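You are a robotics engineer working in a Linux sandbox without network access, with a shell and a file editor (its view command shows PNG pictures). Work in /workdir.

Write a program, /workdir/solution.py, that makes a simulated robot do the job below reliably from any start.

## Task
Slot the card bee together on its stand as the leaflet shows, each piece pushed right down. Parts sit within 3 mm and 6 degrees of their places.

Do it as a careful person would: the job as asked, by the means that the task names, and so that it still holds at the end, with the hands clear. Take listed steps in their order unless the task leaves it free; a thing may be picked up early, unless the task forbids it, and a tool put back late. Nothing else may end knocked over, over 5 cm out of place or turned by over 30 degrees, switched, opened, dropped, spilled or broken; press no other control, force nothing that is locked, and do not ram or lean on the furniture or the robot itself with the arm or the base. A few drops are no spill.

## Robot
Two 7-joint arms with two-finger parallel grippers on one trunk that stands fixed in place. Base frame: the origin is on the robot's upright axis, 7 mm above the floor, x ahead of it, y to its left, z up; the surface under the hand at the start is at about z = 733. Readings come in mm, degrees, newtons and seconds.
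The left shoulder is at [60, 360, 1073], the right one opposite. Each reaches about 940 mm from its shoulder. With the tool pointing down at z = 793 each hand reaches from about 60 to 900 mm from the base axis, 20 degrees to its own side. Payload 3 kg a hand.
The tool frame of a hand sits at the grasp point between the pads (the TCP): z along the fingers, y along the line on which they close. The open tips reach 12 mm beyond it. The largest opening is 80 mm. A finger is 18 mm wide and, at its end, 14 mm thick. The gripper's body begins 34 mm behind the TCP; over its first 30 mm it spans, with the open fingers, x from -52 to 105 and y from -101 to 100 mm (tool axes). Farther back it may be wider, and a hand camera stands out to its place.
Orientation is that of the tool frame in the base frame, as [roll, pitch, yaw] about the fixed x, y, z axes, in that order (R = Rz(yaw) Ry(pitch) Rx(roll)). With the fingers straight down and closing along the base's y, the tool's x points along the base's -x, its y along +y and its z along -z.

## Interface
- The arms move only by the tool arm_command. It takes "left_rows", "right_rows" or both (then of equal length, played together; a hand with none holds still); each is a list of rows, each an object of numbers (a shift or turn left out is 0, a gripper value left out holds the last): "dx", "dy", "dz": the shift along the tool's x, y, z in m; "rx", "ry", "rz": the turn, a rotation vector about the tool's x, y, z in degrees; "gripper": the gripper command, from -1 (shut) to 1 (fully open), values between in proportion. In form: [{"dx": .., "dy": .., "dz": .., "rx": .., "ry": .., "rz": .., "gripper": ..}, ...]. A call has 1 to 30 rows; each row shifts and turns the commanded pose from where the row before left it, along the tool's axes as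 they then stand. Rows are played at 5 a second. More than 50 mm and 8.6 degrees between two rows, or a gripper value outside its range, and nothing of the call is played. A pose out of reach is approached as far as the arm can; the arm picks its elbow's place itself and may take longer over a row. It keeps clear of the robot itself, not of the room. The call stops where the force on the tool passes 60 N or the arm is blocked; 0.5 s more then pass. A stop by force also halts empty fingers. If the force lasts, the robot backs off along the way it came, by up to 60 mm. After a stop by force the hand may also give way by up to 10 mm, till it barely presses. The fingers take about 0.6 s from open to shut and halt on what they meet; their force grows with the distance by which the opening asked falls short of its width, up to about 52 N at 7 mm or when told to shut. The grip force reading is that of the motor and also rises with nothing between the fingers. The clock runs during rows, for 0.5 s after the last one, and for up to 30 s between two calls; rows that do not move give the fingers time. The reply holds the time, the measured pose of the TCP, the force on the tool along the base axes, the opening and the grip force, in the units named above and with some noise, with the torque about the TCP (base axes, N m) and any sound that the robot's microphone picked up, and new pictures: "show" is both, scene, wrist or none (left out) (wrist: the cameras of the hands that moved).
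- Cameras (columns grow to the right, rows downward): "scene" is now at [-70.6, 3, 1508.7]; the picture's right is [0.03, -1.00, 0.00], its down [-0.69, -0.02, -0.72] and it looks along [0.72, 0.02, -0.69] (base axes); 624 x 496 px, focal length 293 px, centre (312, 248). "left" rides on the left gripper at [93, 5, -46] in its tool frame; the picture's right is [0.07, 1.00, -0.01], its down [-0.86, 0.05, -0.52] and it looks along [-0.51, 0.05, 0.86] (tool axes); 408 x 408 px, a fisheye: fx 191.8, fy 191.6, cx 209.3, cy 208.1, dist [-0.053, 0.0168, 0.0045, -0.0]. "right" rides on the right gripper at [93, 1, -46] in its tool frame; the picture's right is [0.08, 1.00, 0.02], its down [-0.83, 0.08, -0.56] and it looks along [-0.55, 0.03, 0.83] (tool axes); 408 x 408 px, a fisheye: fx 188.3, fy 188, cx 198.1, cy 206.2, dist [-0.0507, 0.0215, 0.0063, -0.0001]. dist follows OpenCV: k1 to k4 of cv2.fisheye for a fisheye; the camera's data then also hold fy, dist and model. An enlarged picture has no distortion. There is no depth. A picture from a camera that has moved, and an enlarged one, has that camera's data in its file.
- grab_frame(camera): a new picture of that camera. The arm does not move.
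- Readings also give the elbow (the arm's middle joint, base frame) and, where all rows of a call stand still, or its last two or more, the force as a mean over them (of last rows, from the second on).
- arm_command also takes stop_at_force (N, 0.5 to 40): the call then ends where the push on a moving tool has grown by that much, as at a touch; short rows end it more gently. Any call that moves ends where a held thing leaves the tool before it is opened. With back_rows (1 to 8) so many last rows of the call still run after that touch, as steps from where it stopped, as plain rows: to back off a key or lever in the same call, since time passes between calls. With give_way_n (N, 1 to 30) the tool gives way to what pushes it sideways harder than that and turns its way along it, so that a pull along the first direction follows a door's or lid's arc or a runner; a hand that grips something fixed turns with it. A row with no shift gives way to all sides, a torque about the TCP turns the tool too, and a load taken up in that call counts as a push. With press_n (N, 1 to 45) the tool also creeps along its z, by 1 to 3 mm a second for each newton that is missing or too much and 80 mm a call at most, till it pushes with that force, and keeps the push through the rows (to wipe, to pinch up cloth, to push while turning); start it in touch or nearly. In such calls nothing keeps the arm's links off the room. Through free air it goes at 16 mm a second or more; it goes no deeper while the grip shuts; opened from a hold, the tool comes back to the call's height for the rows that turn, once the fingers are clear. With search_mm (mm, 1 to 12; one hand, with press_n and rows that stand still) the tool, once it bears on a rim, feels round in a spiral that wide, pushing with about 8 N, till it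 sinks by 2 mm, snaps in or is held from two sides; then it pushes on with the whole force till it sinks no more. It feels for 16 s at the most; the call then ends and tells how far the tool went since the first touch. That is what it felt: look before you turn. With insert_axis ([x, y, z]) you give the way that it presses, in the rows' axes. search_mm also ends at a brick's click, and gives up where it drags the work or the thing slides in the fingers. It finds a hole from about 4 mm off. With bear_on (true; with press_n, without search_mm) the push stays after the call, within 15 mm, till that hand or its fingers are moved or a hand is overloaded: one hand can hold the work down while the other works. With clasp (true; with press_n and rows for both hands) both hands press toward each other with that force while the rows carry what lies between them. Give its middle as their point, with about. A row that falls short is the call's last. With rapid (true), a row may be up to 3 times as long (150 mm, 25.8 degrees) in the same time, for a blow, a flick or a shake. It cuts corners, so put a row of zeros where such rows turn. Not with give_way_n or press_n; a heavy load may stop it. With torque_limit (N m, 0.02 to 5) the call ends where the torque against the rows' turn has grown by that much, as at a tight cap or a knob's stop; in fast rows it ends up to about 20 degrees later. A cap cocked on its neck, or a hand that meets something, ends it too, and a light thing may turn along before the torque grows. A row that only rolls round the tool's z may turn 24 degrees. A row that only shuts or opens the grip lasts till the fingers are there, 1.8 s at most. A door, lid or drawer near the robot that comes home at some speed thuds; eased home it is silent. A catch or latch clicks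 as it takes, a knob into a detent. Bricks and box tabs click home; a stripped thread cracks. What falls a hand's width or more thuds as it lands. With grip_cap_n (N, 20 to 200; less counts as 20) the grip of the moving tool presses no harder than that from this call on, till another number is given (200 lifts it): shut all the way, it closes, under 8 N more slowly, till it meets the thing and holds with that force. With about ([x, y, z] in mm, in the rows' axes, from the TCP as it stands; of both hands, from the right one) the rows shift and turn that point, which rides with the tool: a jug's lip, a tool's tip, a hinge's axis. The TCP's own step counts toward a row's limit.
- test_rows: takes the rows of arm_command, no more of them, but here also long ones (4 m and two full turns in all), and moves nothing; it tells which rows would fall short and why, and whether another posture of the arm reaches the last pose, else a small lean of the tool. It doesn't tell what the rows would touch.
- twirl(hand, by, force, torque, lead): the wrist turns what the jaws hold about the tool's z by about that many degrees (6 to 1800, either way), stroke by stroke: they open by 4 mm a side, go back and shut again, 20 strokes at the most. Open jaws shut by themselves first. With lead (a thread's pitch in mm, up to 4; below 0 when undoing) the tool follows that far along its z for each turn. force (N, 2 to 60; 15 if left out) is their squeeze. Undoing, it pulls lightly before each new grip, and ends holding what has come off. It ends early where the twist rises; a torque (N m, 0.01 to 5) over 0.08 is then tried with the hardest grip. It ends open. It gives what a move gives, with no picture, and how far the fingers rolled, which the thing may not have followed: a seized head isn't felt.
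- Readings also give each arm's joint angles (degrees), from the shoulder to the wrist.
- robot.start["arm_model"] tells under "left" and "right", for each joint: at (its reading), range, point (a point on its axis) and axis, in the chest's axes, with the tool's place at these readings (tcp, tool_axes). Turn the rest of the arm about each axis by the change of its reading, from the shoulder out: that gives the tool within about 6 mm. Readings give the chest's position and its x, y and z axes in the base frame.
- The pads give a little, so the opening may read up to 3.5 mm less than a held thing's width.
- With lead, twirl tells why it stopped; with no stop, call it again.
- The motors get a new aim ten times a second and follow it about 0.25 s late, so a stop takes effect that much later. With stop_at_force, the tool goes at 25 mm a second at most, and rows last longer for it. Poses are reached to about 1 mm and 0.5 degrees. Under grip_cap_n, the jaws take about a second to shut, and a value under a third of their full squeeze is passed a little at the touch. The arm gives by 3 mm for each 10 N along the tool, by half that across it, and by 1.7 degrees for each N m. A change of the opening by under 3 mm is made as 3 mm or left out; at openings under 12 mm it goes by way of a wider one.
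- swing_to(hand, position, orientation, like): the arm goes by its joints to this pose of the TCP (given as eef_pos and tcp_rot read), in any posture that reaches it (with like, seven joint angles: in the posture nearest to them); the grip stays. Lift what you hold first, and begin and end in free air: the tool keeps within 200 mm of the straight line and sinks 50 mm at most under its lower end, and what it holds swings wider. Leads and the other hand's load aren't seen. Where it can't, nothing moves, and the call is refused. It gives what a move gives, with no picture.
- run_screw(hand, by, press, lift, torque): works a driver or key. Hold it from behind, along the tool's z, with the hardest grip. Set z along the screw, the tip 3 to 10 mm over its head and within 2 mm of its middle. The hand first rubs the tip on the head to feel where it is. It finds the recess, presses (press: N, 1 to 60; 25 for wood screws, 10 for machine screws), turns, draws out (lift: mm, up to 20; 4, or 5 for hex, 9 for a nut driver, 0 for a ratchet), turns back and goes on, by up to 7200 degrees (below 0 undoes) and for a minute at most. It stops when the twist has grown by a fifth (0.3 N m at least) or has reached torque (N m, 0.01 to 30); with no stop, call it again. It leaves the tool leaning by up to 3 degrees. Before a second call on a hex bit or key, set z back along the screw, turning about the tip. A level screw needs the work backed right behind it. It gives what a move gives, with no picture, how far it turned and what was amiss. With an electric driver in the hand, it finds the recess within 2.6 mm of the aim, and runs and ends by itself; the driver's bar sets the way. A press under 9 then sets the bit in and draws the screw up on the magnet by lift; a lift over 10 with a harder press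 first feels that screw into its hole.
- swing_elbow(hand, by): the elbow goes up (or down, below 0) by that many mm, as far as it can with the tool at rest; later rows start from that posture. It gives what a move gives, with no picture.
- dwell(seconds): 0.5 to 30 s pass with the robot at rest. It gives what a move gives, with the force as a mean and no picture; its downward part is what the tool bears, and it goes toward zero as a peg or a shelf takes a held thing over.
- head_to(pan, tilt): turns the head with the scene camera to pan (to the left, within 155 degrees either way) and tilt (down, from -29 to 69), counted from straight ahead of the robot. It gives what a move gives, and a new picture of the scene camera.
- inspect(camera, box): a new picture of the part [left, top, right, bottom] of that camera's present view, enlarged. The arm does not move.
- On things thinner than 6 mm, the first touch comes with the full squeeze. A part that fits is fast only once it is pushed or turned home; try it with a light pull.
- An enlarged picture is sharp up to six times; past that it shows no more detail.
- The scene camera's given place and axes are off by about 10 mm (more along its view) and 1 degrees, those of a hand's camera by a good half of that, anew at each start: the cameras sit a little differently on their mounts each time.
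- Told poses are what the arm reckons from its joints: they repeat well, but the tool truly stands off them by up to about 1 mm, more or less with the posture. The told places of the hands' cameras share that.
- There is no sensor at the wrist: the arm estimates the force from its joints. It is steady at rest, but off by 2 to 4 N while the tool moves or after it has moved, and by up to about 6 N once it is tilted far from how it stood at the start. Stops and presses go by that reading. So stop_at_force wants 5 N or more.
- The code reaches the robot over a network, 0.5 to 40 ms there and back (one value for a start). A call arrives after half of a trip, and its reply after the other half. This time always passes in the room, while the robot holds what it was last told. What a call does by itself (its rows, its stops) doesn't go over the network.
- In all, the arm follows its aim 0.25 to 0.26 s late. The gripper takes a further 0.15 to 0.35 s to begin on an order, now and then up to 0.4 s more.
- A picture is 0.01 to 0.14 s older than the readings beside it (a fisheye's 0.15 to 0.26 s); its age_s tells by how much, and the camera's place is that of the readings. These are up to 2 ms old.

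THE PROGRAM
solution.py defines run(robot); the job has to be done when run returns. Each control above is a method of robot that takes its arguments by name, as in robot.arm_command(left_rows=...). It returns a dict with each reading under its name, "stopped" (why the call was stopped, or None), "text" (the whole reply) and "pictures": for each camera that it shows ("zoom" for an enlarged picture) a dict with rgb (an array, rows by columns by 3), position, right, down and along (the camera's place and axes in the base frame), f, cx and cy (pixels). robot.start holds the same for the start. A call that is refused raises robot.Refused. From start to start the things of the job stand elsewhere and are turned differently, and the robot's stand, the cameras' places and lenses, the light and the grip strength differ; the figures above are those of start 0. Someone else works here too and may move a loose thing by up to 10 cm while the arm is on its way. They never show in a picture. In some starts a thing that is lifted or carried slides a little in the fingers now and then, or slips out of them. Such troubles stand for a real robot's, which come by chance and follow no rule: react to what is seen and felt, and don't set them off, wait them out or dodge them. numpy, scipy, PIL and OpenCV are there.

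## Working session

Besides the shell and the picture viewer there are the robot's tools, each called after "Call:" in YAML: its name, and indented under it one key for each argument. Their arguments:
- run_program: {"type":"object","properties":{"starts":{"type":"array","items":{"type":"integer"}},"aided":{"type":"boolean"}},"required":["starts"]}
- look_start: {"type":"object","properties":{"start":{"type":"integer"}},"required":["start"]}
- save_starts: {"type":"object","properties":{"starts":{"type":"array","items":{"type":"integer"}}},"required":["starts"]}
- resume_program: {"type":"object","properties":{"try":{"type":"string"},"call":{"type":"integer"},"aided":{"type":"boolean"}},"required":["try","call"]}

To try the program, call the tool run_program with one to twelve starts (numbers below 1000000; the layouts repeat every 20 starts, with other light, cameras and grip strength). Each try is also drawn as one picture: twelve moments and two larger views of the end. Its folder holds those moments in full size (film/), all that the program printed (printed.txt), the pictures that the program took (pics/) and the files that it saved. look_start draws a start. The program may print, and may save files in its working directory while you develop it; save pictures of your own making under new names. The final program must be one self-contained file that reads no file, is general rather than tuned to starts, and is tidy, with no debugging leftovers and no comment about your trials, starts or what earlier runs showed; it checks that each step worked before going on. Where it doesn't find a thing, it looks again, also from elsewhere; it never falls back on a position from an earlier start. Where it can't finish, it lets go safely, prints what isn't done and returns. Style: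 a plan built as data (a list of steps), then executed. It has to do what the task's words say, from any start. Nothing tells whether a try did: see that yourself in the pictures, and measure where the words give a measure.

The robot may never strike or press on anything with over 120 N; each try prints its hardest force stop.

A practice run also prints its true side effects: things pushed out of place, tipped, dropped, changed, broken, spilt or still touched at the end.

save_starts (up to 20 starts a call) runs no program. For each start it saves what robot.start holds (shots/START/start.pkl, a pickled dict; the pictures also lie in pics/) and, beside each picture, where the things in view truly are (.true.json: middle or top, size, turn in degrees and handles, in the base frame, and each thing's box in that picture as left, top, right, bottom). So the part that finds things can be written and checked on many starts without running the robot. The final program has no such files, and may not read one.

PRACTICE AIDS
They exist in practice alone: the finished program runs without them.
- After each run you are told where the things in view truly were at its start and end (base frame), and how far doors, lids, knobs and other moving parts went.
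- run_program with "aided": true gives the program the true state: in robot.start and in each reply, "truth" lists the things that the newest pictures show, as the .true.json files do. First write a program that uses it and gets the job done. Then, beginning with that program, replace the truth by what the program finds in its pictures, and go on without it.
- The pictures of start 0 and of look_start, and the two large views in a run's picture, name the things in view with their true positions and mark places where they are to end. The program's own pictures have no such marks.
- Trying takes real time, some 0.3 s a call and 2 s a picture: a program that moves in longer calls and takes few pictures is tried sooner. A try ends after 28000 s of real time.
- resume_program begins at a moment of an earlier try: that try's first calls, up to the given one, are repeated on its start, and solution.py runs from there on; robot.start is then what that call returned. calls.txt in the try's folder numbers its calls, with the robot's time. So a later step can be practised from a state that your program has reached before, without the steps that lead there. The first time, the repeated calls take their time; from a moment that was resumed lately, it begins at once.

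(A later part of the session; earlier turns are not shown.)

```bash
cd /workdir && cat src/b_vision.py
```

```text
# ---------------------------------------------------------------------------- what is where

class Frame:
    """A pose that rides on another frame, or stands in the base frame."""

    def __init__(self, parent=None, local=None):
        self.parent = parent
        self.local = np.eye(4) if local is None else local

    @property
    def pose(self):
        return self.local if self.parent is None else self.parent.pose @ self.local

    @property
    def place(self):
        return self.pose[:3, 3]

    def put(self, pose, parent):
        self.parent = parent
        self.local = pose if parent is None else np.linalg.inv(parent.pose) @ pose

    def rides_on(self, frame):
        return self is frame or (self.parent is not None and self.parent.rides_on(frame))


class Size:
    """The factor by which things are larger than their shapes."""

    value = 1.0


class Part(Frame):
    """A thing in the room."""

    def __init__(self, shape, size=Size, parent=None, local=None):
        super().__init__(parent, local)
        self.shape, self.size = shape, size

    def outside(self, points):
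        return moved(self.pose, np.multiply(points, self.size.value))

    def inside(self, points):
        return moved(np.linalg.inv(self.pose), points) / self.size.value

    def distance(self, points):
        return self.shape.distance(self.inside(points)) * self.size.value

    def hit(self, eye, points):
        return self.shape.hit(self.inside(eye), self.inside(points))

    @property
    def middle(self):
        return self.outside(self.shape.middle)

    @property
    def skin(self):
        return self.outside(self.shape.skin)

    @property
    def upper_normal(self):
        """The normal of a card's upper face."""
        normal = self.pose[:3, 1]
        return normal if normal[2] >= 0 else -normal


# ---------------------------------------------------------------------------- pictures

# Each colour as logarithms, measured against the table: red to green, green to blue, brightness;
# then how widely each of the three varies.
PALETTE = {
    TABLE: ((0.00, 0.00, -0.10), (0.019, 0.032, 0.30)),
    WOOD: ((0.30, 0.33, -0.40), (0.07, 0.15, 0.40)),
    GREEN: ((-0.52, 0.50, -0.50), (0.17, 0.16, 0.45)),
    YELLOW: ((0.32, 1.40, -0.42), (0.07, 0.45, 0.38)),
    BLACK: ((0.14, 0.00, -1.52), (0.07, 0.10, 0.30)),
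    RED: ((1.05, 0.22, -1.30), (0.22, 0.30, 0.40)),
    WHITE: ((0.08, -0.045, 0.00), (0.04, 0.05, 0.28)),
    RIM: ((0.14, 0.02, -0.60), (0.06, 0.08, 0.55)),
}


def sample(image, pixels):
    """The image's values at these places (last axis: column, row); zero outside it."""
    flat = np.float32(pixels).reshape(-1, 2)
    padded = np.resize(flat, (len(flat) // 1024 + 1, 1024, 2))
    values = cv2.remap(image, padded, None, cv2.INTER_LINEAR)
    return values.reshape((-1,) + image.shape[2:])[:len(flat)].reshape(pixels.shape[:-1] + image.shape[2:])


def pixels_of(lens, local):
    """Where points, given in a camera's axes, show in its picture."""
    if lens.get("model") == "fisheye":
        angle = np.arctan2(norm(local[..., :2]), local[..., 2])
        flat = unit(local[..., :2]) * (angle * np.polyval([*lens["dist"][::-1], 1], angle ** 2))[..., None]
    else:
        flat = local[..., :2] / np.maximum(local[..., 2:], 1.0)
    return flat * (lens["f"], lens.get("fy", lens["f"])) + (lens["cx"], lens["cy"])


def camera_pose(picture):
    pose = shift(*picture["position"])
    pose[:3, :3] = Rotation.from_matrix(np.c_[picture["right"], picture["down"], picture["along"]]).as_matrix()
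    return pose


class Camera:
    """What is learnt about one camera: how it sits on its mount, and how the table looks to it."""

    def __init__(self):
        self.mount = Frame()
        self.table_tint = np.array([-0.06, 0.12, 5.0])


class View:
    """One picture, with the hands as they stood; `stance` is the error of the arm that held the camera."""

    def __init__(self, picture, camera, hands, things, table_points):
        self.lens, self.camera, self.hands, self.stance = picture, camera, hands, Frame()
        self.told = camera_pose(picture)
        self.image = cv2.GaussianBlur(np.float32(picture["rgb"]), (0, 0), 0.7) + 8
        self.extent = np.array(self.image.shape[1::-1])
        self.colours = self.classify(table_points[self.shows(table_points, things + hands)])

    @property
    def pose(self):
        return self.stance.local @ self.told @ self.camera.mount.local

    @property
    def eye(self):
        return self.pose[:3, 3]

    def pixels(self, points):
        return pixels_of(self.lens, moved(np.linalg.inv(self.pose), points))

    def frames(self, pixels):
        return ((pixels > 3) & (pixels < self.extent - 4)).all(axis=-1)

    def shows(self, points, things):
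        """Which of the points are in the picture and behind none of the things."""
        seen = self.frames(self.pixels(points))
        for thing in things:
            seen[seen] = thing.hit(self.eye, points[seen]) == 1
        return seen

    def classify(self, bare_points):
        """For each colour, a map of how likely each pixel has it; the bare table sets the balance."""
        red, green, blue = cv2.split(np.log(self.image))
        tints = cv2.merge([red - green, green - blue, green])
        bare = sample(tints, self.pixels(bare_points))
        bare = bare[(np.abs(bare - self.camera.table_tint) < (0.15, 0.25, 0.7)).all(axis=1)]
        if len(bare) > 15:
            crowding = (np.abs(bare[:, None, :2] - bare[::len(bare) // 200 + 1, :2]) < 0.02).all(axis=2).sum(axis=1)
            self.camera.table_tint = np.median(bare[crowding >= np.median(crowding)], axis=0)
        tints -= np.float32(self.camera.table_tint)
        odds = np.array([(1 + (((tints - mean) / spread) ** 2).sum(axis=-1) / 6) ** -4.5 / spread.prod()
                         for mean, spread in np.float32(list(PALETTE.values()))])
        chances = odds / (odds[:RIM].sum(axis=0) + 1e-4)
        chances[RIM] = odds[RIM] / (odds[[RIM, WOOD, GREEN, YELLOW, RED]].sum(axis=0) + 0.2 * odds[TABLE] + 1e-4)
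        return chances

    def colour_at(self, colours, pixels):
        cells = np.clip(np.rint(pixels).astype(int), 0, self.extent - 1)
        return self.colours[colours, cells[..., 1], cells[..., 0]]


# ---------------------------------------------------------------------------- fitting outlines

# Edge points of a part in one view: the pixels by which each moves across its edge per mm of each
# base axis, and the offsets and strengths of the picture's edges nearby.
Matches = namedtuple("Matches", "part view points gains offsets strengths")


def match_edges(part, view, things, reach):
    """Looks for the picture's edges within `reach` mm of the part's visible edges."""
    edges, axes = part.shape.edges, part.pose[:3, :3]
    points, normals = part.outside(edges.points), edges.normals @ axes.T
    keep = (unit(view.eye - points) * normals).sum(axis=1) > 0.2
    keep[keep] = view.shows(points[keep] + 0.3 * normals[keep], things)
    points, normals, colours = points[keep], normals[keep], edges.colours[keep]
    inward = edges.inward[keep] @ axes.T
    pixels = view.pixels(points)
    slopes = (view.pixels(points[:, None] + 0.01 * np.eye(3)) - pixels[:, None]) / 0.01
    along = unit(np.einsum("nij,ni->nj", slopes, np.cross(normals, inward)))
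    across = along[:, ::-1] * (1, -1)
    across *= -np.sign(np.einsum("nij,ni,nj->n", slopes, inward, across))[:, None]
    gains = np.einsum("nij,nj->ni", slopes, across)

    half = int(np.clip(reach * norm(gains).max(initial=0), 5, 70)) + 3
    steps = np.arange(-half, half + 1.0)
    lines = pixels[:, None] + steps[:, None] * across[:, None]
    profile = sum(sample(view.image, lines + side * along[:, None]) for side in (-1.5, 0, 1.5)) / 3
    contrast = norm(profile[:, 2:] - profile[:, :-2]) * view.frames(lines[:, 1:-1])
    before, peak, after = contrast[:, :-2], contrast[:, 1:-1], contrast[:, 2:]
    strengths = ((peak > before) & (peak >= after)) * peak ** 2 / (peak ** 2 + (3 + 0.05 * norm(profile[:, 2:-2])) ** 2)
    offsets = steps[2:-2] + np.clip((after - before) / (2 * (2 * peak - before - after) + 1e-9), -0.5, 0.5)
    own = view.colour_at(colours[:, None], lines)
    strengths *= 0.15 + 0.85 * own[:, :-4] * (1 - 0.5 * own[:, 4:])
    best = np.argsort(-strengths, axis=1)[:, :5]
    return Matches(part, view, points, gains,
                   np.take_along_axis(offsets, best, 1), np.take_along_axis(strengths, best, 1))


def leverage(found, frame):
    """How far the matched points move across their edges for each shift and turn of the frame."""
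    if isinstance(frame, Size):
        return (found.gains * (found.points - found.part.place)).sum(1, keepdims=True) * (found.part.size is frame)
    sign, pose = float(found.part.rides_on(frame)), frame.pose
    if frame is found.view.camera.mount:
        sign, pose = -1.0, found.view.pose
    elif frame is found.view.stance:
        sign = -1.0
    arms = np.radians(np.cross(found.points - pose[:3, 3], found.gains))
    return sign * np.hstack([found.gains @ pose[:3, :3], arms @ pose[:3, :3]])


def best_change(levers, offsets, strengths, done, starts):
    """The change, in units of its spread, that lays most model edges on picture edges."""
    levers, offsets, strengths = np.float32(levers), np.float32(offsets), np.float32(strengths)

    def weigh(changes, blur):
        misses = offsets - (np.float32(changes) @ levers.T)[..., None]
        weights = strengths * np.exp(-np.minimum(0.5 * (misses / blur) ** 2, 20))
        total = weights.sum(axis=-1) + 0.1
        merit = 0.3 * np.log(total).sum(axis=-1) - 0.5 * ((changes + done) ** 2).sum(axis=-1)
        return merit, 1 - 0.1 / total, (weights * misses).sum(axis=-1) / total

    changes = starts
    widest = max(1.5, np.abs(offsets).max(initial=0) / 4)
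    for blur, keep in ((8.0, 24), (4.0, 20), (2.5, 14), (1.5, 8), (0.8, 4)):
        if blur > widest:
            continue
        changes = changes[np.argsort(-weigh(changes, blur)[0])[:keep]]
        for _ in range(4):
            _, trust, pull = weigh(changes, blur)
            stiffness = 0.3 / blur ** 2 * (levers.T * trust[:, None]) @ levers + np.eye(len(done))
            force = 0.3 / blur ** 2 * pull @ levers - changes - done
            changes = changes + np.linalg.solve(stiffness, force[..., None])[..., 0]
    return changes[np.argmax(weigh(changes, 0.8)[0])]


def fit(sights, free, things, reach, tries=200):
    """Moves the free frames, each within its spreads, till the parts' edges lie on those of the views."""
    free = {frame: np.atleast_1d(spread).astype(float) for frame, spread in free.items()}
    spreads = np.concatenate(list(free.values()))
    used = spreads > 0
    done = np.zeros(used.sum())
    for starts, span in ((tries, reach), (1, 1.0)):
        found = [match_edges(part, view, things + view.hands, span) for part, view in sights]
        levers = np.vstack([np.hstack([leverage(one, frame) for frame in free]) for one in found]) * spreads
        guesses = np.random.default_rng(0).normal(size=(starts, len(done))) * np.linspace(0, 1.2, starts)[:, None]
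        change = np.zeros(len(spreads))
        change[used] = best_change(levers[:, used], np.vstack([one.offsets for one in found]),
                                   np.vstack([one.strengths for one in found]), done, guesses)
        done += change[used]
        for frame, step in zip(free, np.split(change * spreads, np.cumsum([len(s) for s in free.values()]))):
            if isinstance(frame, Size):
                frame.value *= 1 + step[0]
            else:
                frame.local = frame.local @ poses_from(step)


def agreement(part, views, things):
    """The share of the part's visible edges that the views bear out."""
    found = [match_edges(part, view, things + view.hands, 0) for view in views]
    borne = np.concatenate([((np.abs(one.offsets) < np.maximum(1.3, 0.4 * norm(one.gains))[:, None])
                             * np.minimum(one.strengths / 0.3, 1)).max(axis=1) for one in found])
    return borne.sum() / (len(borne) + 5)


def colour_share(part, views, things):
    """The share of the part's visible faces that has the right colour in the views."""
    faces = part.shape.faces
    points, normals = part.outside(faces.points), faces.normals @ part.pose[:3, :3].T
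    right, total = 3.75, 5.0
    for view in views:
        weights = (unit(view.eye - points) * normals).sum(axis=1) - 0.25
        seen = weights > 0
        seen[seen] = view.shows(points[seen] + 0.3 * normals[seen], things + view.hands)
        right += weights[seen] @ (view.colour_at(faces.colours[seen], view.pixels(points[seen])) > 0.2)
        total += weights[seen].sum()
    return right / total


# ---------------------------------------------------------------------------- searching by colour

class Evidence:
    """What a view says for and against a part's colours at each pixel, given the other things."""

    CELL = 3

    def __init__(self, view, part, others):
        self.view = view
        lens, size, own = view.lens, view.extent // self.CELL, np.unique(part.shape.faces.colours)
        chances = np.array([cv2.resize(chance, size, interpolation=cv2.INTER_AREA) for chance in view.colours])
        columns, rows = np.meshgrid(*((np.arange(count) + 0.5) * self.CELL - 0.5 for count in size))
        rays = unit(np.dstack([columns - lens["cx"], rows - lens["cy"], np.full(rows.shape, lens["f"])]))
        ends = moved(view.pose, 3000 * rays.reshape(-1, 3))
        self.depth, explained = np.full(rows.shape, 3000.0), np.zeros(chances.shape, bool)
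        for thing in others + view.hands:
            depth = 3000 * thing.hit(view.eye, ends).reshape(rows.shape)
            self.depth = np.minimum(self.depth, depth)
            explained[np.unique(thing.shape.faces.colours)] |= depth < 3000
        votes = np.minimum(chances - 0.35, ~explained)
        any_own = votes[own].max(axis=0)
        self.maps = np.array([*(votes + any_own) / 2, any_own, -(chances * ~explained)[own].sum(axis=0)])

    def read(self, colours, points):
        """What speaks for these colours at points given in the camera's axes, and which of the points show."""
        pixels = pixels_of(self.view.lens, points)
        inside = self.view.frames(pixels)
        columns, rows = np.moveaxis(np.int32(pixels * inside[..., None] / self.CELL), -1, 0)
        seen = inside & (norm(points) < self.depth[rows, columns] + 3)
        return self.maps[colours, rows, columns] * seen, seen

    def score(self, probes, poses):
        """For each pose, how much of the part shows in the right colour, less what shows in a wrong one."""
        local = np.float32(np.linalg.inv(self.view.pose) @ poses)
        points = swept(local, np.float32(probes.points))
        facing = np.abs((np.float32(probes.normals) @ local[:, :3, :3].transpose(0, 2, 1) * unit(points)).sum(axis=-1))
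        return (self.read(probes.colours, points)[0] * facing).mean(axis=1)


def traces_in(evidence, grid):
    """For each point of a grid, how well the views agree on the part's colours there."""
    votes, seen = zip(*(one.read(OWN, moved(np.linalg.inv(one.view.pose), grid)) for one in evidence))
    return np.maximum(np.sum(votes, axis=0) / (np.sum(seen, axis=0) + 1), 0) ** 2


def search(part, evidence, guesses, spread, count=3):
    """The poses near the guesses, best first and apart from each other, that suit the colours best."""
    random, probes = np.random.default_rng(0), part.shape.probes()
    probes = chosen(probes._replace(points=probes.points * part.size.value), random.permutation(len(probes.points)))
    centre = shift(*part.shape.middle * part.size.value)

    def ranked(poses, points):
        return poses[np.argsort(-sum(one.score(chosen(probes, slice(points)), poses) for one in evidence))]

    def apart(poses, gap, keep):
        kept, spots = [], swept(poses, probes.points[:12])
        while len(poses) and len(kept) < keep:
            kept.append(poses[0])
            far = norm(spots - spots[0]).mean(axis=1) > gap
            poses, spots = poses[far], spots[far]
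        return np.array(kept)

    poses = apart(ranked(ranked(guesses, 60)[:len(guesses) // 12], 400), 12, 6 * count)
    for share in np.geomspace(1.2, 0.15, 9):
        steps = poses_from(random.normal(size=(60, 6)) * np.multiply(spread, share) * (np.arange(60) > 0)[:, None])
        poses = (poses[:, None] @ centre @ steps @ np.linalg.inv(centre)).reshape(-1, 4, 4)
        poses = apart(ranked(poses, 400), 5 + 5 * share, max(count, round(5 * count * share)))
    return poses[:count]
```

```bash
cd /workdir && cat src/d_scene.py
```

```text
# ---------------------------------------------------------------------------- keeping track of the work

ON_TABLE = np.array([1, 1, 0, 0, 0, 0.5])
IN_PLANE = np.array([1, 0, 1, 0, 1.5, 0])
ANYHOW = np.array([1, 1, 1, 2.5, 2.5, 2.5])
PLAY = np.array([0.4, 0.4, 0.4, 1.0, 1.0, 2.0])
ARM_ERROR = np.array([0.7, 0.7, 0.7, 0, 0, 0])
MOUNT_ERROR = np.array([4, 4, 6, 0.4, 0.4, 0.4])
SEEN, SURE = 0.5, 0.7
PAD_GIVE = 0.9


def table_poses(xs, ys, headings):
    x, y, heading = np.array(list(itertools.product(xs, ys, headings)), float).T
    return poses_from(np.c_[x, y, np.zeros((len(x), 3)), heading])


def scatter(pose, ranges, count):
    """Poses spread evenly round a pose, by up to so much along and about its axes."""
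    return pose @ poses_from(np.random.default_rng(1).uniform(-1, 1, (count, 6)) * ranges)


def fares(spots, toll):
    """The cost of going straight from each spot to each other one; `toll` prices each mm by its place."""
    return 20 + norm(spots[:, None] - spots) * toll(np.linspace(spots[:, None], spots[None], 16)).mean(axis=0)


class Workshop:
    """The robot's cameras and its picture of where everything is."""

    def __init__(self, robot):
        self.robot = robot
        self.arm, self.helper = self.arms = Arm(robot, "left"), Arm(robot, "right")
        self.cameras = {owner: Camera() for owner in (*self.arms, None)}
        self.scene_lens = robot.start["pictures"]["scene"]
        self.size = Size()
        self.table = Frame(local=shift(z=738))
        self.slab = Part(SLAB, parent=self.table)
        self.rack, self.stand = (Part(shape, self.size, self.table) for shape in (RACK, STAND))
        self.pieces = [Part(shape, self.size, self.rack) for shape, *_ in STOCK]
        self.things, self.searched = [], []
        self.rack_home = None
        self.swerves = itertools.cycle((0, 25, -25, 12, -12))
        self.variety = np.random.default_rng(0)

    def with_things(self, parts):
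        return self.things + [part for part in parts if part not in self.things]

    def others(self, part):
        return [thing for thing in self.things if not thing.rides_on(part)]

    def riders(self, part):
        return [thing for thing in self.things if thing.rides_on(part)]

    @property
    def held(self):
        return next((piece for piece in self.pieces if piece.parent is self.arm.tool), None)

    @property
    def bay(self):
        """The working arm's free place on the table: the left corner, or for the right arm the middle."""
        along = -150 if self.arm.side > 0 else self.slab.inside((400, 100, 0))[1]
        return self.slab.outside((140 if self.arm.side > 0 else 90, along, 0))

    # -- looking

    def look(self, arm, target, radius):
        """An enlarged picture of what lies within `radius` of the target; without an arm, from the head."""
        if arm and arm.swaying:
            arm.play([{}])
        lens = arm.lens if arm else self.scene_lens
        pose = (arm.tool.pose @ arm.camera_in_tool if arm else camera_pose(lens)) @ self.cameras[arm].mount.local
        local = moved(np.linalg.inv(pose), target)
        extent = np.array(lens["rgb"].shape[1::-1])
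        half = extent * np.clip(lens["f"] * np.arctan(radius / norm(local)) / extent[1], 1 / 12, 0.3)
        centre = np.clip(pixels_of(lens, local), half, extent - half)
        box = np.rint(np.r_[centre - half, centre + half]).astype(int).tolist()
        picture = self.robot.inspect(camera=arm.name if arm else "scene", box=box)["pictures"]["zoom"]
        hands = [part for one in self.arms for part in one.parts if one is not arm or part.shape is FINGER]
        return View(picture, self.cameras[arm], hands, self.things, self.table_spots())

    def table_spots(self):
        spots = (self.table.pose @ table_poses(range(250, 850, 10), range(-600, 800, 10), [0]))[:, :3, 3]
        return spots[self.inland(spots) > 10]

    def travel(self, arm, pose):
        """Takes a hand to a pose, over the top of everything."""
        height = max(self.table.place[2] + 235, min(arm.tool.place[2], pose[2, 3]))
        up, over = (shift(z=max(0, height - end[2, 3])) @ end for end in (arm.tool.pose, pose))
        if arm.move(up, over):
            arm.straighten(over)
        if norm(arm.tool.place - over[:3, 3]) > 25:
            raise Trouble(f"the {arm.name} arm did not get to its aim")
        arm.go(over, pose)

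    def park(self, arm):
        """Takes a hand out of the way; one that may hold something stays over the table."""
        laden = arm is self.arm and arm.opening < 60
        pose = pointing_down(self.bay + 235 * UP if laden else (500, 620 * arm.side, 1000), 180)
        if np.abs(step_between(arm.tool.pose, pose)).max() > 10:
            self.travel(arm, pose)

    def park_both(self):
        self.park(self.helper)
        self.park(self.arm)

    def touch_down(self, pose):
        """Lowers the finger tips gently through a pose; returns how far above it they met something, or None."""
        self.travel(self.arm, pose @ shift(z=-100))
        self.arm.go(pose @ shift(z=-30), shift(z=10) @ pose, pace=15)
        untouched = self.arm.move(shift(z=-9) @ pose, pace=1.2, stop_at_force=6)
        return None if untouched else self.arm.tool.place[2] - pose[2, 3]

    def lookout(self, arm, target, heading, distance, slope=1.4, lean=0):
        """The tool pose from which the hand's camera looks down on the target from `heading`."""
        eye = target + distance * unit(towards(heading) + slope * UP)
        return pointing_down(eye, heading) @ turn("y", lean) @ shift(*-arm.camera_in_tool[:3, 3])

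    def look_from(self, arm, target, heading, distance, radius):
        self.travel(arm, self.lookout(arm, target, heading, distance))
        return self.look(arm, target, radius)

    def look_round(self, target, radius):
        """Views of a place from the head, and from two sides by the nearer hand."""
        arm = self.helper if self.held else min(self.arms, key=lambda arm: arm.distance_to(target))
        headings = [heading for heading in range(60, 301, 10) if arm.reaches(self.lookout(arm, target, heading, 320))]
        views, middle = [self.look(None, target, radius)], 180 + next(self.swerves)
        for wish in (middle + 40 * arm.side, middle - 40 * arm.side)[:len(headings)]:
            views.append(self.look_from(arm, target, min(headings, key=lambda one: abs(one - wish)), 320, radius))
        self.park(arm)
        return views

    # -- fitting

    def fit(self, parts, views, free, reach, tries=200):
        fit(list(itertools.product(parts, views)), free, self.with_things(parts), reach, tries)

    def belief(self, part, views):
        """From 0 to 1: how well the views bear out the part's edges and colours, and if a loose piece can rest so."""
        things = self.with_things([part])
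        belief = agreement(part, views, things) * min(1.0, colour_share(part, views, things) / 0.75)
        if part in self.pieces and part.parent is self.table and (part.shape is not BODY or part.pose[2, 2] < 0.9):
            gap = self.clearance(part.skin, [np.eye(4)], self.others(part) + [self.slab])[0]
            belief *= np.interp(gap, (-7, -2.5, 4, 10), (0.3, 1, 1, 0.7))
        return belief

    def try_poses(self, part, views, poses, spread, tries=400):
        """Fits the part from each pose and keeps the best result; returns the belief in it."""
        results = []
        for pose in poses:
            part.put(pose, part.parent)
            self.fit([part], views, {part: np.multiply(spread, 0.6)}, 1.5 * max(spread[:3]), tries)
            results.append((self.belief(part, views), part.local))
        belief, part.local = max(results, key=lambda result: result[0])
        return belief

    def evidence_for(self, part, views):
        return [Evidence(view, part, self.others(part) + [self.slab] * (part in self.pieces)) for view in views]

    def find(self, part, views, guesses, spread, count=3):
        """Puts the part at the pose near the guesses that the views bear out best; returns the belief in it."""
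        return self.try_poses(part, views, search(part, self.evidence_for(part, views), guesses, spread, count), spread)

    def find_turn(self, piece, views, spread):
        """Tries a disc every way round in its plane, since only its slots and its flat tell."""
        angles = range(0, 360, 15) if piece.shape in (LARGE_DISC, YELLOW_DISC, SMALL_DISC) else (0, -12, 12)
        self.try_poses(piece, views, [piece.pose @ turn("y", angle) for angle in angles], spread + (0, 0, 0, 0, 5, 0), 40)
        return self.try_poses(piece, views, [piece.pose], spread)

    # -- the first survey

    def sight_pads(self, arm):
        """Learns how a hand's camera sits from its pictures of the finger pads."""
        sights = []
        for opening, aims in ((12, [0]), (80, [-45, 45])):
            arm.grip(opening)
            arm.play([{}])
            pads = [Part(PAD, local=finger.pose) for finger in arm.parts[:2]]
            for aim in aims:
                view = self.look(arm, moved(arm.tool.pose, (4, aim, 0)), 27)
                view.hands = pads
                sights += [(pad, view) for pad in pads]
        for share in (1.0, 0.3):
            fit(sights, {self.cameras[arm].mount: share * MOUNT_ERROR}, [], 12 * share, 3000)
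        return sights

    def spot_rack_and_stand(self):
        """Finds both roughly, in one wide picture of the table."""
        view = self.look(None, moved(self.table.pose, (620, -40, 0)), 480)
        for part, headings in ((self.rack, range(-140, -39, 10)), (self.stand, range(-170, 0, 20))):
            guesses = self.table.pose @ table_poses(range(420, 880, 15), range(-520, 520, 15), headings)
            part.put(search(part, self.evidence_for(part, [view]), guesses, 10 * ON_TABLE, 1)[0], self.table)
            if colour_share(part, [view], self.things) < 0.4:
                raise Trouble(f"the {part.shape.name} was not found")
            self.things.append(part)
        if self.stand.pose[1, 0] > 0:  # the stand is the same from both ends; the tail goes right, as in the leaflet
            self.stand.local = self.stand.local @ turn("z", 180)
        return view

    def measure_stand(self, views):
        """Fits the stand, and with it the table's height and the size of the kit."""
        guesses = scatter(self.stand.pose, (50, 40, 16, 0, 0, 15), 20000)
        evidence = [Evidence(view, self.stand, []) for view in views]
        pose = search(self.stand, evidence, guesses, (4, 4, 4, 0, 0, 3), 1)[0]
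        self.table.local = shift(z=pose[2, 3])
        self.stand.put(pose, self.table)
        for share in (1.0, 0.3):
            self.fit([self.stand], views, {self.stand: 3 * share * ON_TABLE, self.table: (0, 0, 4 * share, 0, 0, 0),
                                           self.size: 0.05 * share, **{view.stance: 2 * ARM_ERROR for view in views}},
                     12 * share, 2000)
        if self.belief(self.stand, views) < SEEN:
            raise Trouble("the stand was not found")

    def align_scene_camera(self, wide, views, spotted):
        """Learns how the scene camera sits from the rack and the stand, which the hands have measured."""
        mount = self.cameras[None].mount
        error = (self.rack.place + self.stand.place) / 2 - spotted
        mount.local = mount.local @ shift(*error @ wide.pose[:3, :3])
        self.fit([self.rack, self.stand], [wide], {mount: (6, 6, 25, 0, 0, 1.2)}, 30, 3000)
        self.fit([self.rack, self.stand], views, {mount: (10, 10, 10, 0.6, 0.6, 0.6)}, 10, 300)

    def find_stock(self, views):
        """Finds each piece in or beside its holder."""
        for piece, (shape, x, y, _, across) in zip(self.pieces, STOCK):
            foot = shape.skin[shape.skin[:, 2] < shape.low[2] + 1].mean(axis=0)
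            stood = self.rack.pose @ shift(*np.multiply((x, y, 8), self.size.value)) @ turn("z", 90 * across)
            guesses = scatter(stood, (18, 20, 0, 4, 0, 25), 3000) @ shift(*-foot * self.size.value)
            if self.find(piece, views, guesses, (2.5, 2.5, 0.5, 2, 1, 4), 2) > 0.3:
                self.things.append(piece)

    def find_table_edge(self, view, ends, inward, slides, turns=(0,)):
        """Slides the table's outline till the line between `ends` lies where the top first gives way."""
        steps = np.array([[*np.multiply(inward, slide), 0, 0, angle] for slide in slides for angle in turns])
        poses, line = self.slab.pose @ poses_from(steps), np.linspace(*ends, 40)
        inner, outer = (swept(poses, line + np.multiply(inward, offset)) for offset in (3, -3))
        seen = view.shows(outer.reshape(-1, 3), self.things + view.hands).reshape(len(poses), -1)
        inner, outer = view.pixels(inner), view.pixels(outer)
        change = norm(np.log((sample(view.image, inner) + 1) / (sample(view.image, outer) + 1)))
        merit = (np.minimum(change, 0.12) * seen * (view.colour_at(TABLE, inner) > 0.2)).sum(1) / (seen.sum(1) + 4)
        plain = merit > 0.75 * merit.max()
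        depth = steps[:, :3] @ inward
        self.slab.put(poses[np.argmax(merit * (depth > depth[plain].max() - 6))], self.table)

    def find_table(self, front_view, side_view):
        self.slab.local = np.eye(4)
        self.find_table_edge(front_view, ((0, -250, 0), (0, 250, 0)), (1, 0, 0), range(150, 480, 2),
                             np.arange(-15, 15, 0.25))
        self.find_table_edge(side_view, ((20, 0, 0), (600, 0, 0)), (0, -1, 0), range(-1000, -400, 2))

    def fit_all(self, sights, hand_views, height_spread):
        """Fits the things, their size and the cameras' mounts together."""
        for view in hand_views:
            view.stance.local = np.eye(4)
        fit(sights, {self.table: (0, 0, height_spread, 0, 0, 0), self.size: 0.01,
                     **{thing: (1, 1, 1, 1, 0.5, 1) if thing in self.pieces else ON_TABLE for thing in self.things},
                     **{camera.mount: MOUNT_ERROR / 2 for camera in self.cameras.values()},
                     **{view.stance: ARM_ERROR for view in hand_views}}, self.things, 4, 1)

    def feel_table(self):
        """Measures the table's height by a light touch near the rack."""
        spots = self.table_spots()
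        spots = spots[(self.inland(spots) > 50) & (self.off_work(spots) > 130) & (self.arm.distance_to(spots) > 350)]
        if len(spots):
            height = self.touch_down(pressing(spots[np.argmin(norm(spots - self.rack.outside((-80, -120, 0))))], 180, 0))
            DEBUG('felt', height)
            if height is not None:
                self.table.local = shift(z=height + PAD_GIVE) @ self.table.local

    def survey(self):
        """Finds the table, the rack, the stand and the pieces, and learns how the cameras sit."""
        left, right = self.arms
        self.things, self.size.value, swerve = [], 1.0, next(self.swerves)
        self.cameras = {owner: Camera() for owner in self.cameras}
        self.slab.local = shift(390, 600)
        self.park_both()
        self.scene_lens = self.robot.head_to(pan=0, tilt=48)["pictures"]["scene"]
        wide = self.spot_rack_and_stand()
        spotted = (self.rack.place + self.stand.place) / 2
        rack_aim, stand_aim = self.rack.place + 30 * UP, self.stand.place + 15 * UP
        scene_views = [self.look(None, rack_aim, 170), self.look(None, stand_aim, 100)]
        table_views = [self.look(None, moved(self.table.pose, aim), 260) for aim in ((320, 0, 0), (560, 720, 0))]
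        pad_sights = self.sight_pads(left) + self.sight_pads(right)
        rack_views = [self.look_from(left, rack_aim, 145 + swerve / 2, 350, 210)]
        self.park(left)
        rack_views.append(self.look_from(right, rack_aim, 220 + swerve / 2, 350, 210))
        stand_views = [self.look_from(right, stand_aim, heading + swerve, 310, 115) for heading in (170, 255)]

        self.measure_stand(stand_views)
        self.find(self.rack, rack_views, scatter(self.rack.pose, (60, 60, 0, 0, 0, 60), 20000), 6 * ON_TABLE, 2)
        self.fit([self.rack], rack_views, {self.rack: 2 * ON_TABLE, self.size: 0.01,
                                           **{view.stance: 2 * ARM_ERROR for view in rack_views}}, 6, 500)
        self.align_scene_camera(wide, scene_views, spotted)
        rack_views.append(scene_views[0])
        self.find_stock(rack_views)
        stock = self.things[2:]
        hand_views = rack_views[:2] + stand_views
        sights = [*pad_sights, *itertools.product([self.rack, self.stand], hand_views + scene_views),
                  *itertools.product(stock, rack_views)]
        self.fit_all(sights, hand_views, 2)
        self.find_table(*table_views)
        self.feel_table()
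        self.fit_all(sights, hand_views, 0)
        DEBUG('survey', [round(self.belief(t, rack_views), 2) for t in self.things], views=table_views, extra=[self.slab])
        sights = [(self.rack, view) for view in rack_views] + [(self.stand, view) for view in stand_views + scene_views[1:]]
        if min(self.belief(part, [view]) for part, view in sights) < 0.45:
            raise Trouble("the views of the rack and the stand do not agree")
        self.things = [thing for thing in self.things if thing not in stock or self.belief(thing, rack_views) > SEEN]
        self.rack_home = self.rack.local[:3, 3]

    # -- finding things again

    def lose(self, piece):
        piece.put(piece.pose, self.table)
        self.things.remove(piece)

    def refind(self, base):
        """Finds the rack or the stand again, and checks which pieces are still in place on it."""
        riders, radius = self.riders(base), norm(base.shape.high) + 35
        view = self.look(None, base.place + 30 * UP, radius + 110)
        self.fit(riders, [view], {base: 4 * ON_TABLE}, 12, 600)
        if self.belief(base, [view]) < SURE:
            guesses = scatter(base.pose, (140, 140, 0, 0, 0, 60), 20000)
            poses = search(base, self.evidence_for(base, [view]), guesses, 8 * ON_TABLE, 2)
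            self.try_poses(base, [view], [base.pose, *poses], 8 * ON_TABLE)
        views = self.look_round(base.place + 40 * UP, radius)
        self.fit(riders, views, {base: 3 * ON_TABLE, **{view.stance: 2 * ARM_ERROR for view in views}}, 8, 600)
        if self.belief(base, views) < SEEN:
            raise Trouble(f"the {base.shape.name} was not found again")
        pieces = [piece for piece in riders if piece is not base]
        if pieces:
            self.fit(pieces, views, {piece: PLAY for piece in pieces}, 2, 1)
        for piece in pieces:
            if self.belief(piece, views) < SURE and self.riders(piece) == [piece]:
                self.fit([piece], views, {piece: 3 * PLAY}, 6, 400)
        DEBUG('refind', base.shape.name, base.place, [round(self.belief(t, views), 2) for t in riders], views=views)
        for piece in [piece for piece in pieces if self.belief(piece, views) < (0.4 if base is self.stand else 0.62)]:
            self.lose(piece)
        return views

    def whereabouts(self, piece, views):
        """The places within reach where a lost piece may be, the likeliest first."""
        grid = moved(self.table.pose, np.moveaxis(np.mgrid[200:900:8, -800:900:8, 3:160:8], 0, -1))
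        traces = traces_in(self.evidence_for(piece, views), grid)
        odds = gaussian_filter(traces, (1.5, 1.5, 0.7)) - gaussian_filter(traces, (6, 6, 0.7))
        odds *= (self.inland(grid) > 0) & (np.minimum(*(arm.distance_to(grid) for arm in self.arms)) < REACH + 20)
        odds *= (grid[..., 2] < self.table.place[2] + 80) | (self.off_bee(grid) < 10)
        odds /= 1 + norm((grid - piece.middle)[..., :2]) / 300
        for place in self.searched:
            odds[norm(grid - place) < 50] /= 2
        while odds.max() > 0:
            place = grid[np.unravel_index(np.argmax(odds), odds.shape)]
            DEBUG('odds', place, round(odds.max(), 3))
            yield place
            odds[norm(grid - place) < 70] = 0

    def pin_down(self, piece, views, place):
        """Fits a piece that is somewhere about a place, however it lies; returns the belief in it."""
        radius = piece.shape.radius
        grid = scatter(shift(*place), (radius, radius, 50, 0, 0, 0), 60000)[:, :3, 3]
        weights = traces_in(self.evidence_for(piece, views), grid) ** 2 + 1e-12
        middles = [scatter(shift(*np.average(grid, 0, weights)), (span, span, 8, 0, 0, 0), 12000) for span in (6, radius / 2)]
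        spun, turned = scatter(np.eye(4), (0, 0, 0, 0, 0, 180), 3000), scatter(np.eye(4), (0, 0, 0, 150, 150, 150), 18000)
        turns = np.vstack([turned[::2], spun @ turn("x", 90), spun @ turn("x", -90), turned[1::2]])
        anyhow = np.vstack([np.vstack(middles) @ turns, np.vstack(middles) @ turns[::-1]])
        sunk = scatter(shift(z=-40), (10, 10, 40, 0, 0, 0), 5000) @ scatter(piece.pose, (0, 0, 0, 12, 12, 12), 5000)
        guesses = np.vstack([sunk, anyhow @ shift(*-piece.shape.middle * self.size.value)])
        self.find(piece, views, guesses, 4 * ANYHOW, 5)
        return self.find_turn(piece, views, 2 * ANYHOW)

    def lay_flat(self, piece):
        """Puts the model of a piece flat on the table."""
        level = about(piece.middle, turn_onto(piece.upper_normal, UP))
        piece.put(shift(z=self.table.place[2] + CARD / 2 - piece.middle[2]) @ level @ piece.pose, self.table)

    def seek(self, piece, views):
        """Looks for a lost piece: by its colour in the views given, then closely at the likeliest places."""
        last = piece.local
        for place in itertools.islice(self.whereabouts(piece, views), 3):
            close = self.look_round(place, piece.shape.radius + 55)
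            self.fit(self.things, close, {view.stance: 2 * ARM_ERROR for view in close}, 5)
            belief = self.pin_down(piece, close, place)
            DEBUG('seek', piece.shape.name, place, piece.middle, piece.upper_normal.round(2).tolist(), belief, views=close, extra=[piece])
            if belief > 0.6:
                piece.put(piece.pose, self.table if self.off_rack(piece.middle) > 0 else self.rack)
                if piece.skin[:, 2].max() < self.table.place[2] + 7.5:
                    self.lay_flat(piece)
                self.things.append(piece)
                return
            piece.local = last
            self.searched.append(place)

    def take_stock(self):
        """Finds everything again, since a mishap may have moved any of it."""
        self.park_both()
        if self.held:
            self.refind(self.stand)
            return
        self.arm.grip(80)
        self.park(self.arm)
        views = self.refind(self.stand) + self.refind(self.rack)
        for piece in self.pieces:
            if piece.parent is self.table and piece in self.things:
                self.lose(piece)
        lost = [piece for piece in self.pieces if piece not in self.things]
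        if lost:
            views += [self.look(None, moved(self.table.pose, (560, y, 0)), 340) for y in (400, -250)]
            views.append(self.look(self.arm, moved(self.table.pose, (480, 580, 0)), 400))
        for piece in lost:
            self.seek(piece, views)

    # -- room to move

    def clearance(self, points, poses, things, enough=12.0):
        """For each pose, the least distance from the things to the points when these are carried there."""
        least, points = np.full(len(poses), float(enough)), swept(poses, points)
        low, high = points.min(axis=(0, 1)), points.max(axis=(0, 1))
        for thing in things:
            if norm(np.clip(thing.middle, low, high) - thing.middle) > 1.2 * thing.shape.radius + enough:
                continue
            local = thing.inside(points)
            near = ((local > thing.shape.low - enough) & (local < thing.shape.high + enough)).all(axis=-1)
            np.minimum.at(least, np.nonzero(near)[0], thing.shape.distance(local[near]) * thing.size.value)
        return least

    def hand_clearance(self, poses, opening, things):
        first, second, palm = hand_parts(np.eye(4), opening)
        return np.minimum(self.clearance(np.vstack([first.skin, second.skin])[::2], poses, things),
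                          self.clearance(palm.skin, poses, things + [self.slab], 16) - 4)

    def is_clear(self, poses, load, things, needed):
        """At which of the tool poses the hand and the points of its load keep far enough from the things."""
        return ((self.clearance(load, poses, things) > needed)
                & (self.hand_clearance(poses, 2 * CARD, things) > np.maximum(needed - 1.5, 0)))

    def way_through(self, stops, load, things, toll, room):
        """The cheapest clear way from the first tool pose to the last by way of some others, or None.

        `load` holds points that go with the tool, `toll` prices the places that they pass, and
        `room` tells for each distance from the start how far they have to keep from the things."""
        stops = [stops[0], *filter(self.arm.reaches, stops[1:-1]), stops[-1]]

        def is_clear(poses):
            return self.is_clear(poses, load, things, room(norm((np.array(poses) - stops[0])[:, :3, 3])))

        turns = np.array([self.arm.wrist_turn(pose) for pose in stops])
        costs = fares(swept(stops, load).mean(axis=1), toll) + np.abs(turns[:, None] - turns) / 4
        costs[:, ~is_clear(stops)] = 0
        passed = set()
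        for _ in range(120):
            before = dijkstra(costs, indices=0, return_predecessors=True)[1]
            way = [len(stops) - 1]
            while way[0] > 0:
                way.insert(0, before[way[0]])
            if way[0] < 0:
                return None
            for first, last in itertools.pairwise(way):
                if (first, last) in passed or is_clear(self.arm.poses_between(stops[first], stops[last], 7, 4)).all():
                    passed.add((first, last))
                else:
                    costs[first, last] = 0
                    break
            else:
                return [stops[index] for index in way]
        return None

    def off_rack(self, points):
        """How far outside the rack's board the points lie, seen from above."""
        return outward(np.abs(self.rack.inside(points)[..., :2]) - BOARD.high[:2]) * self.size.value

    def off_bee(self, points):
        """How far outside the room taken by the stand and the bee the points lie, seen from above."""
        return outward(np.abs(self.stand.inside(points)[..., :2]) - (103, 45)) * self.size.value

    def off_work(self, points):
        return np.minimum(self.off_rack(points), self.off_bee(points))

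    def inland(self, points):
        """How far inside the table's front and left edges the points lie."""
        return (self.slab.inside(points)[..., :2] * (1, -1)).min(axis=-1)
```

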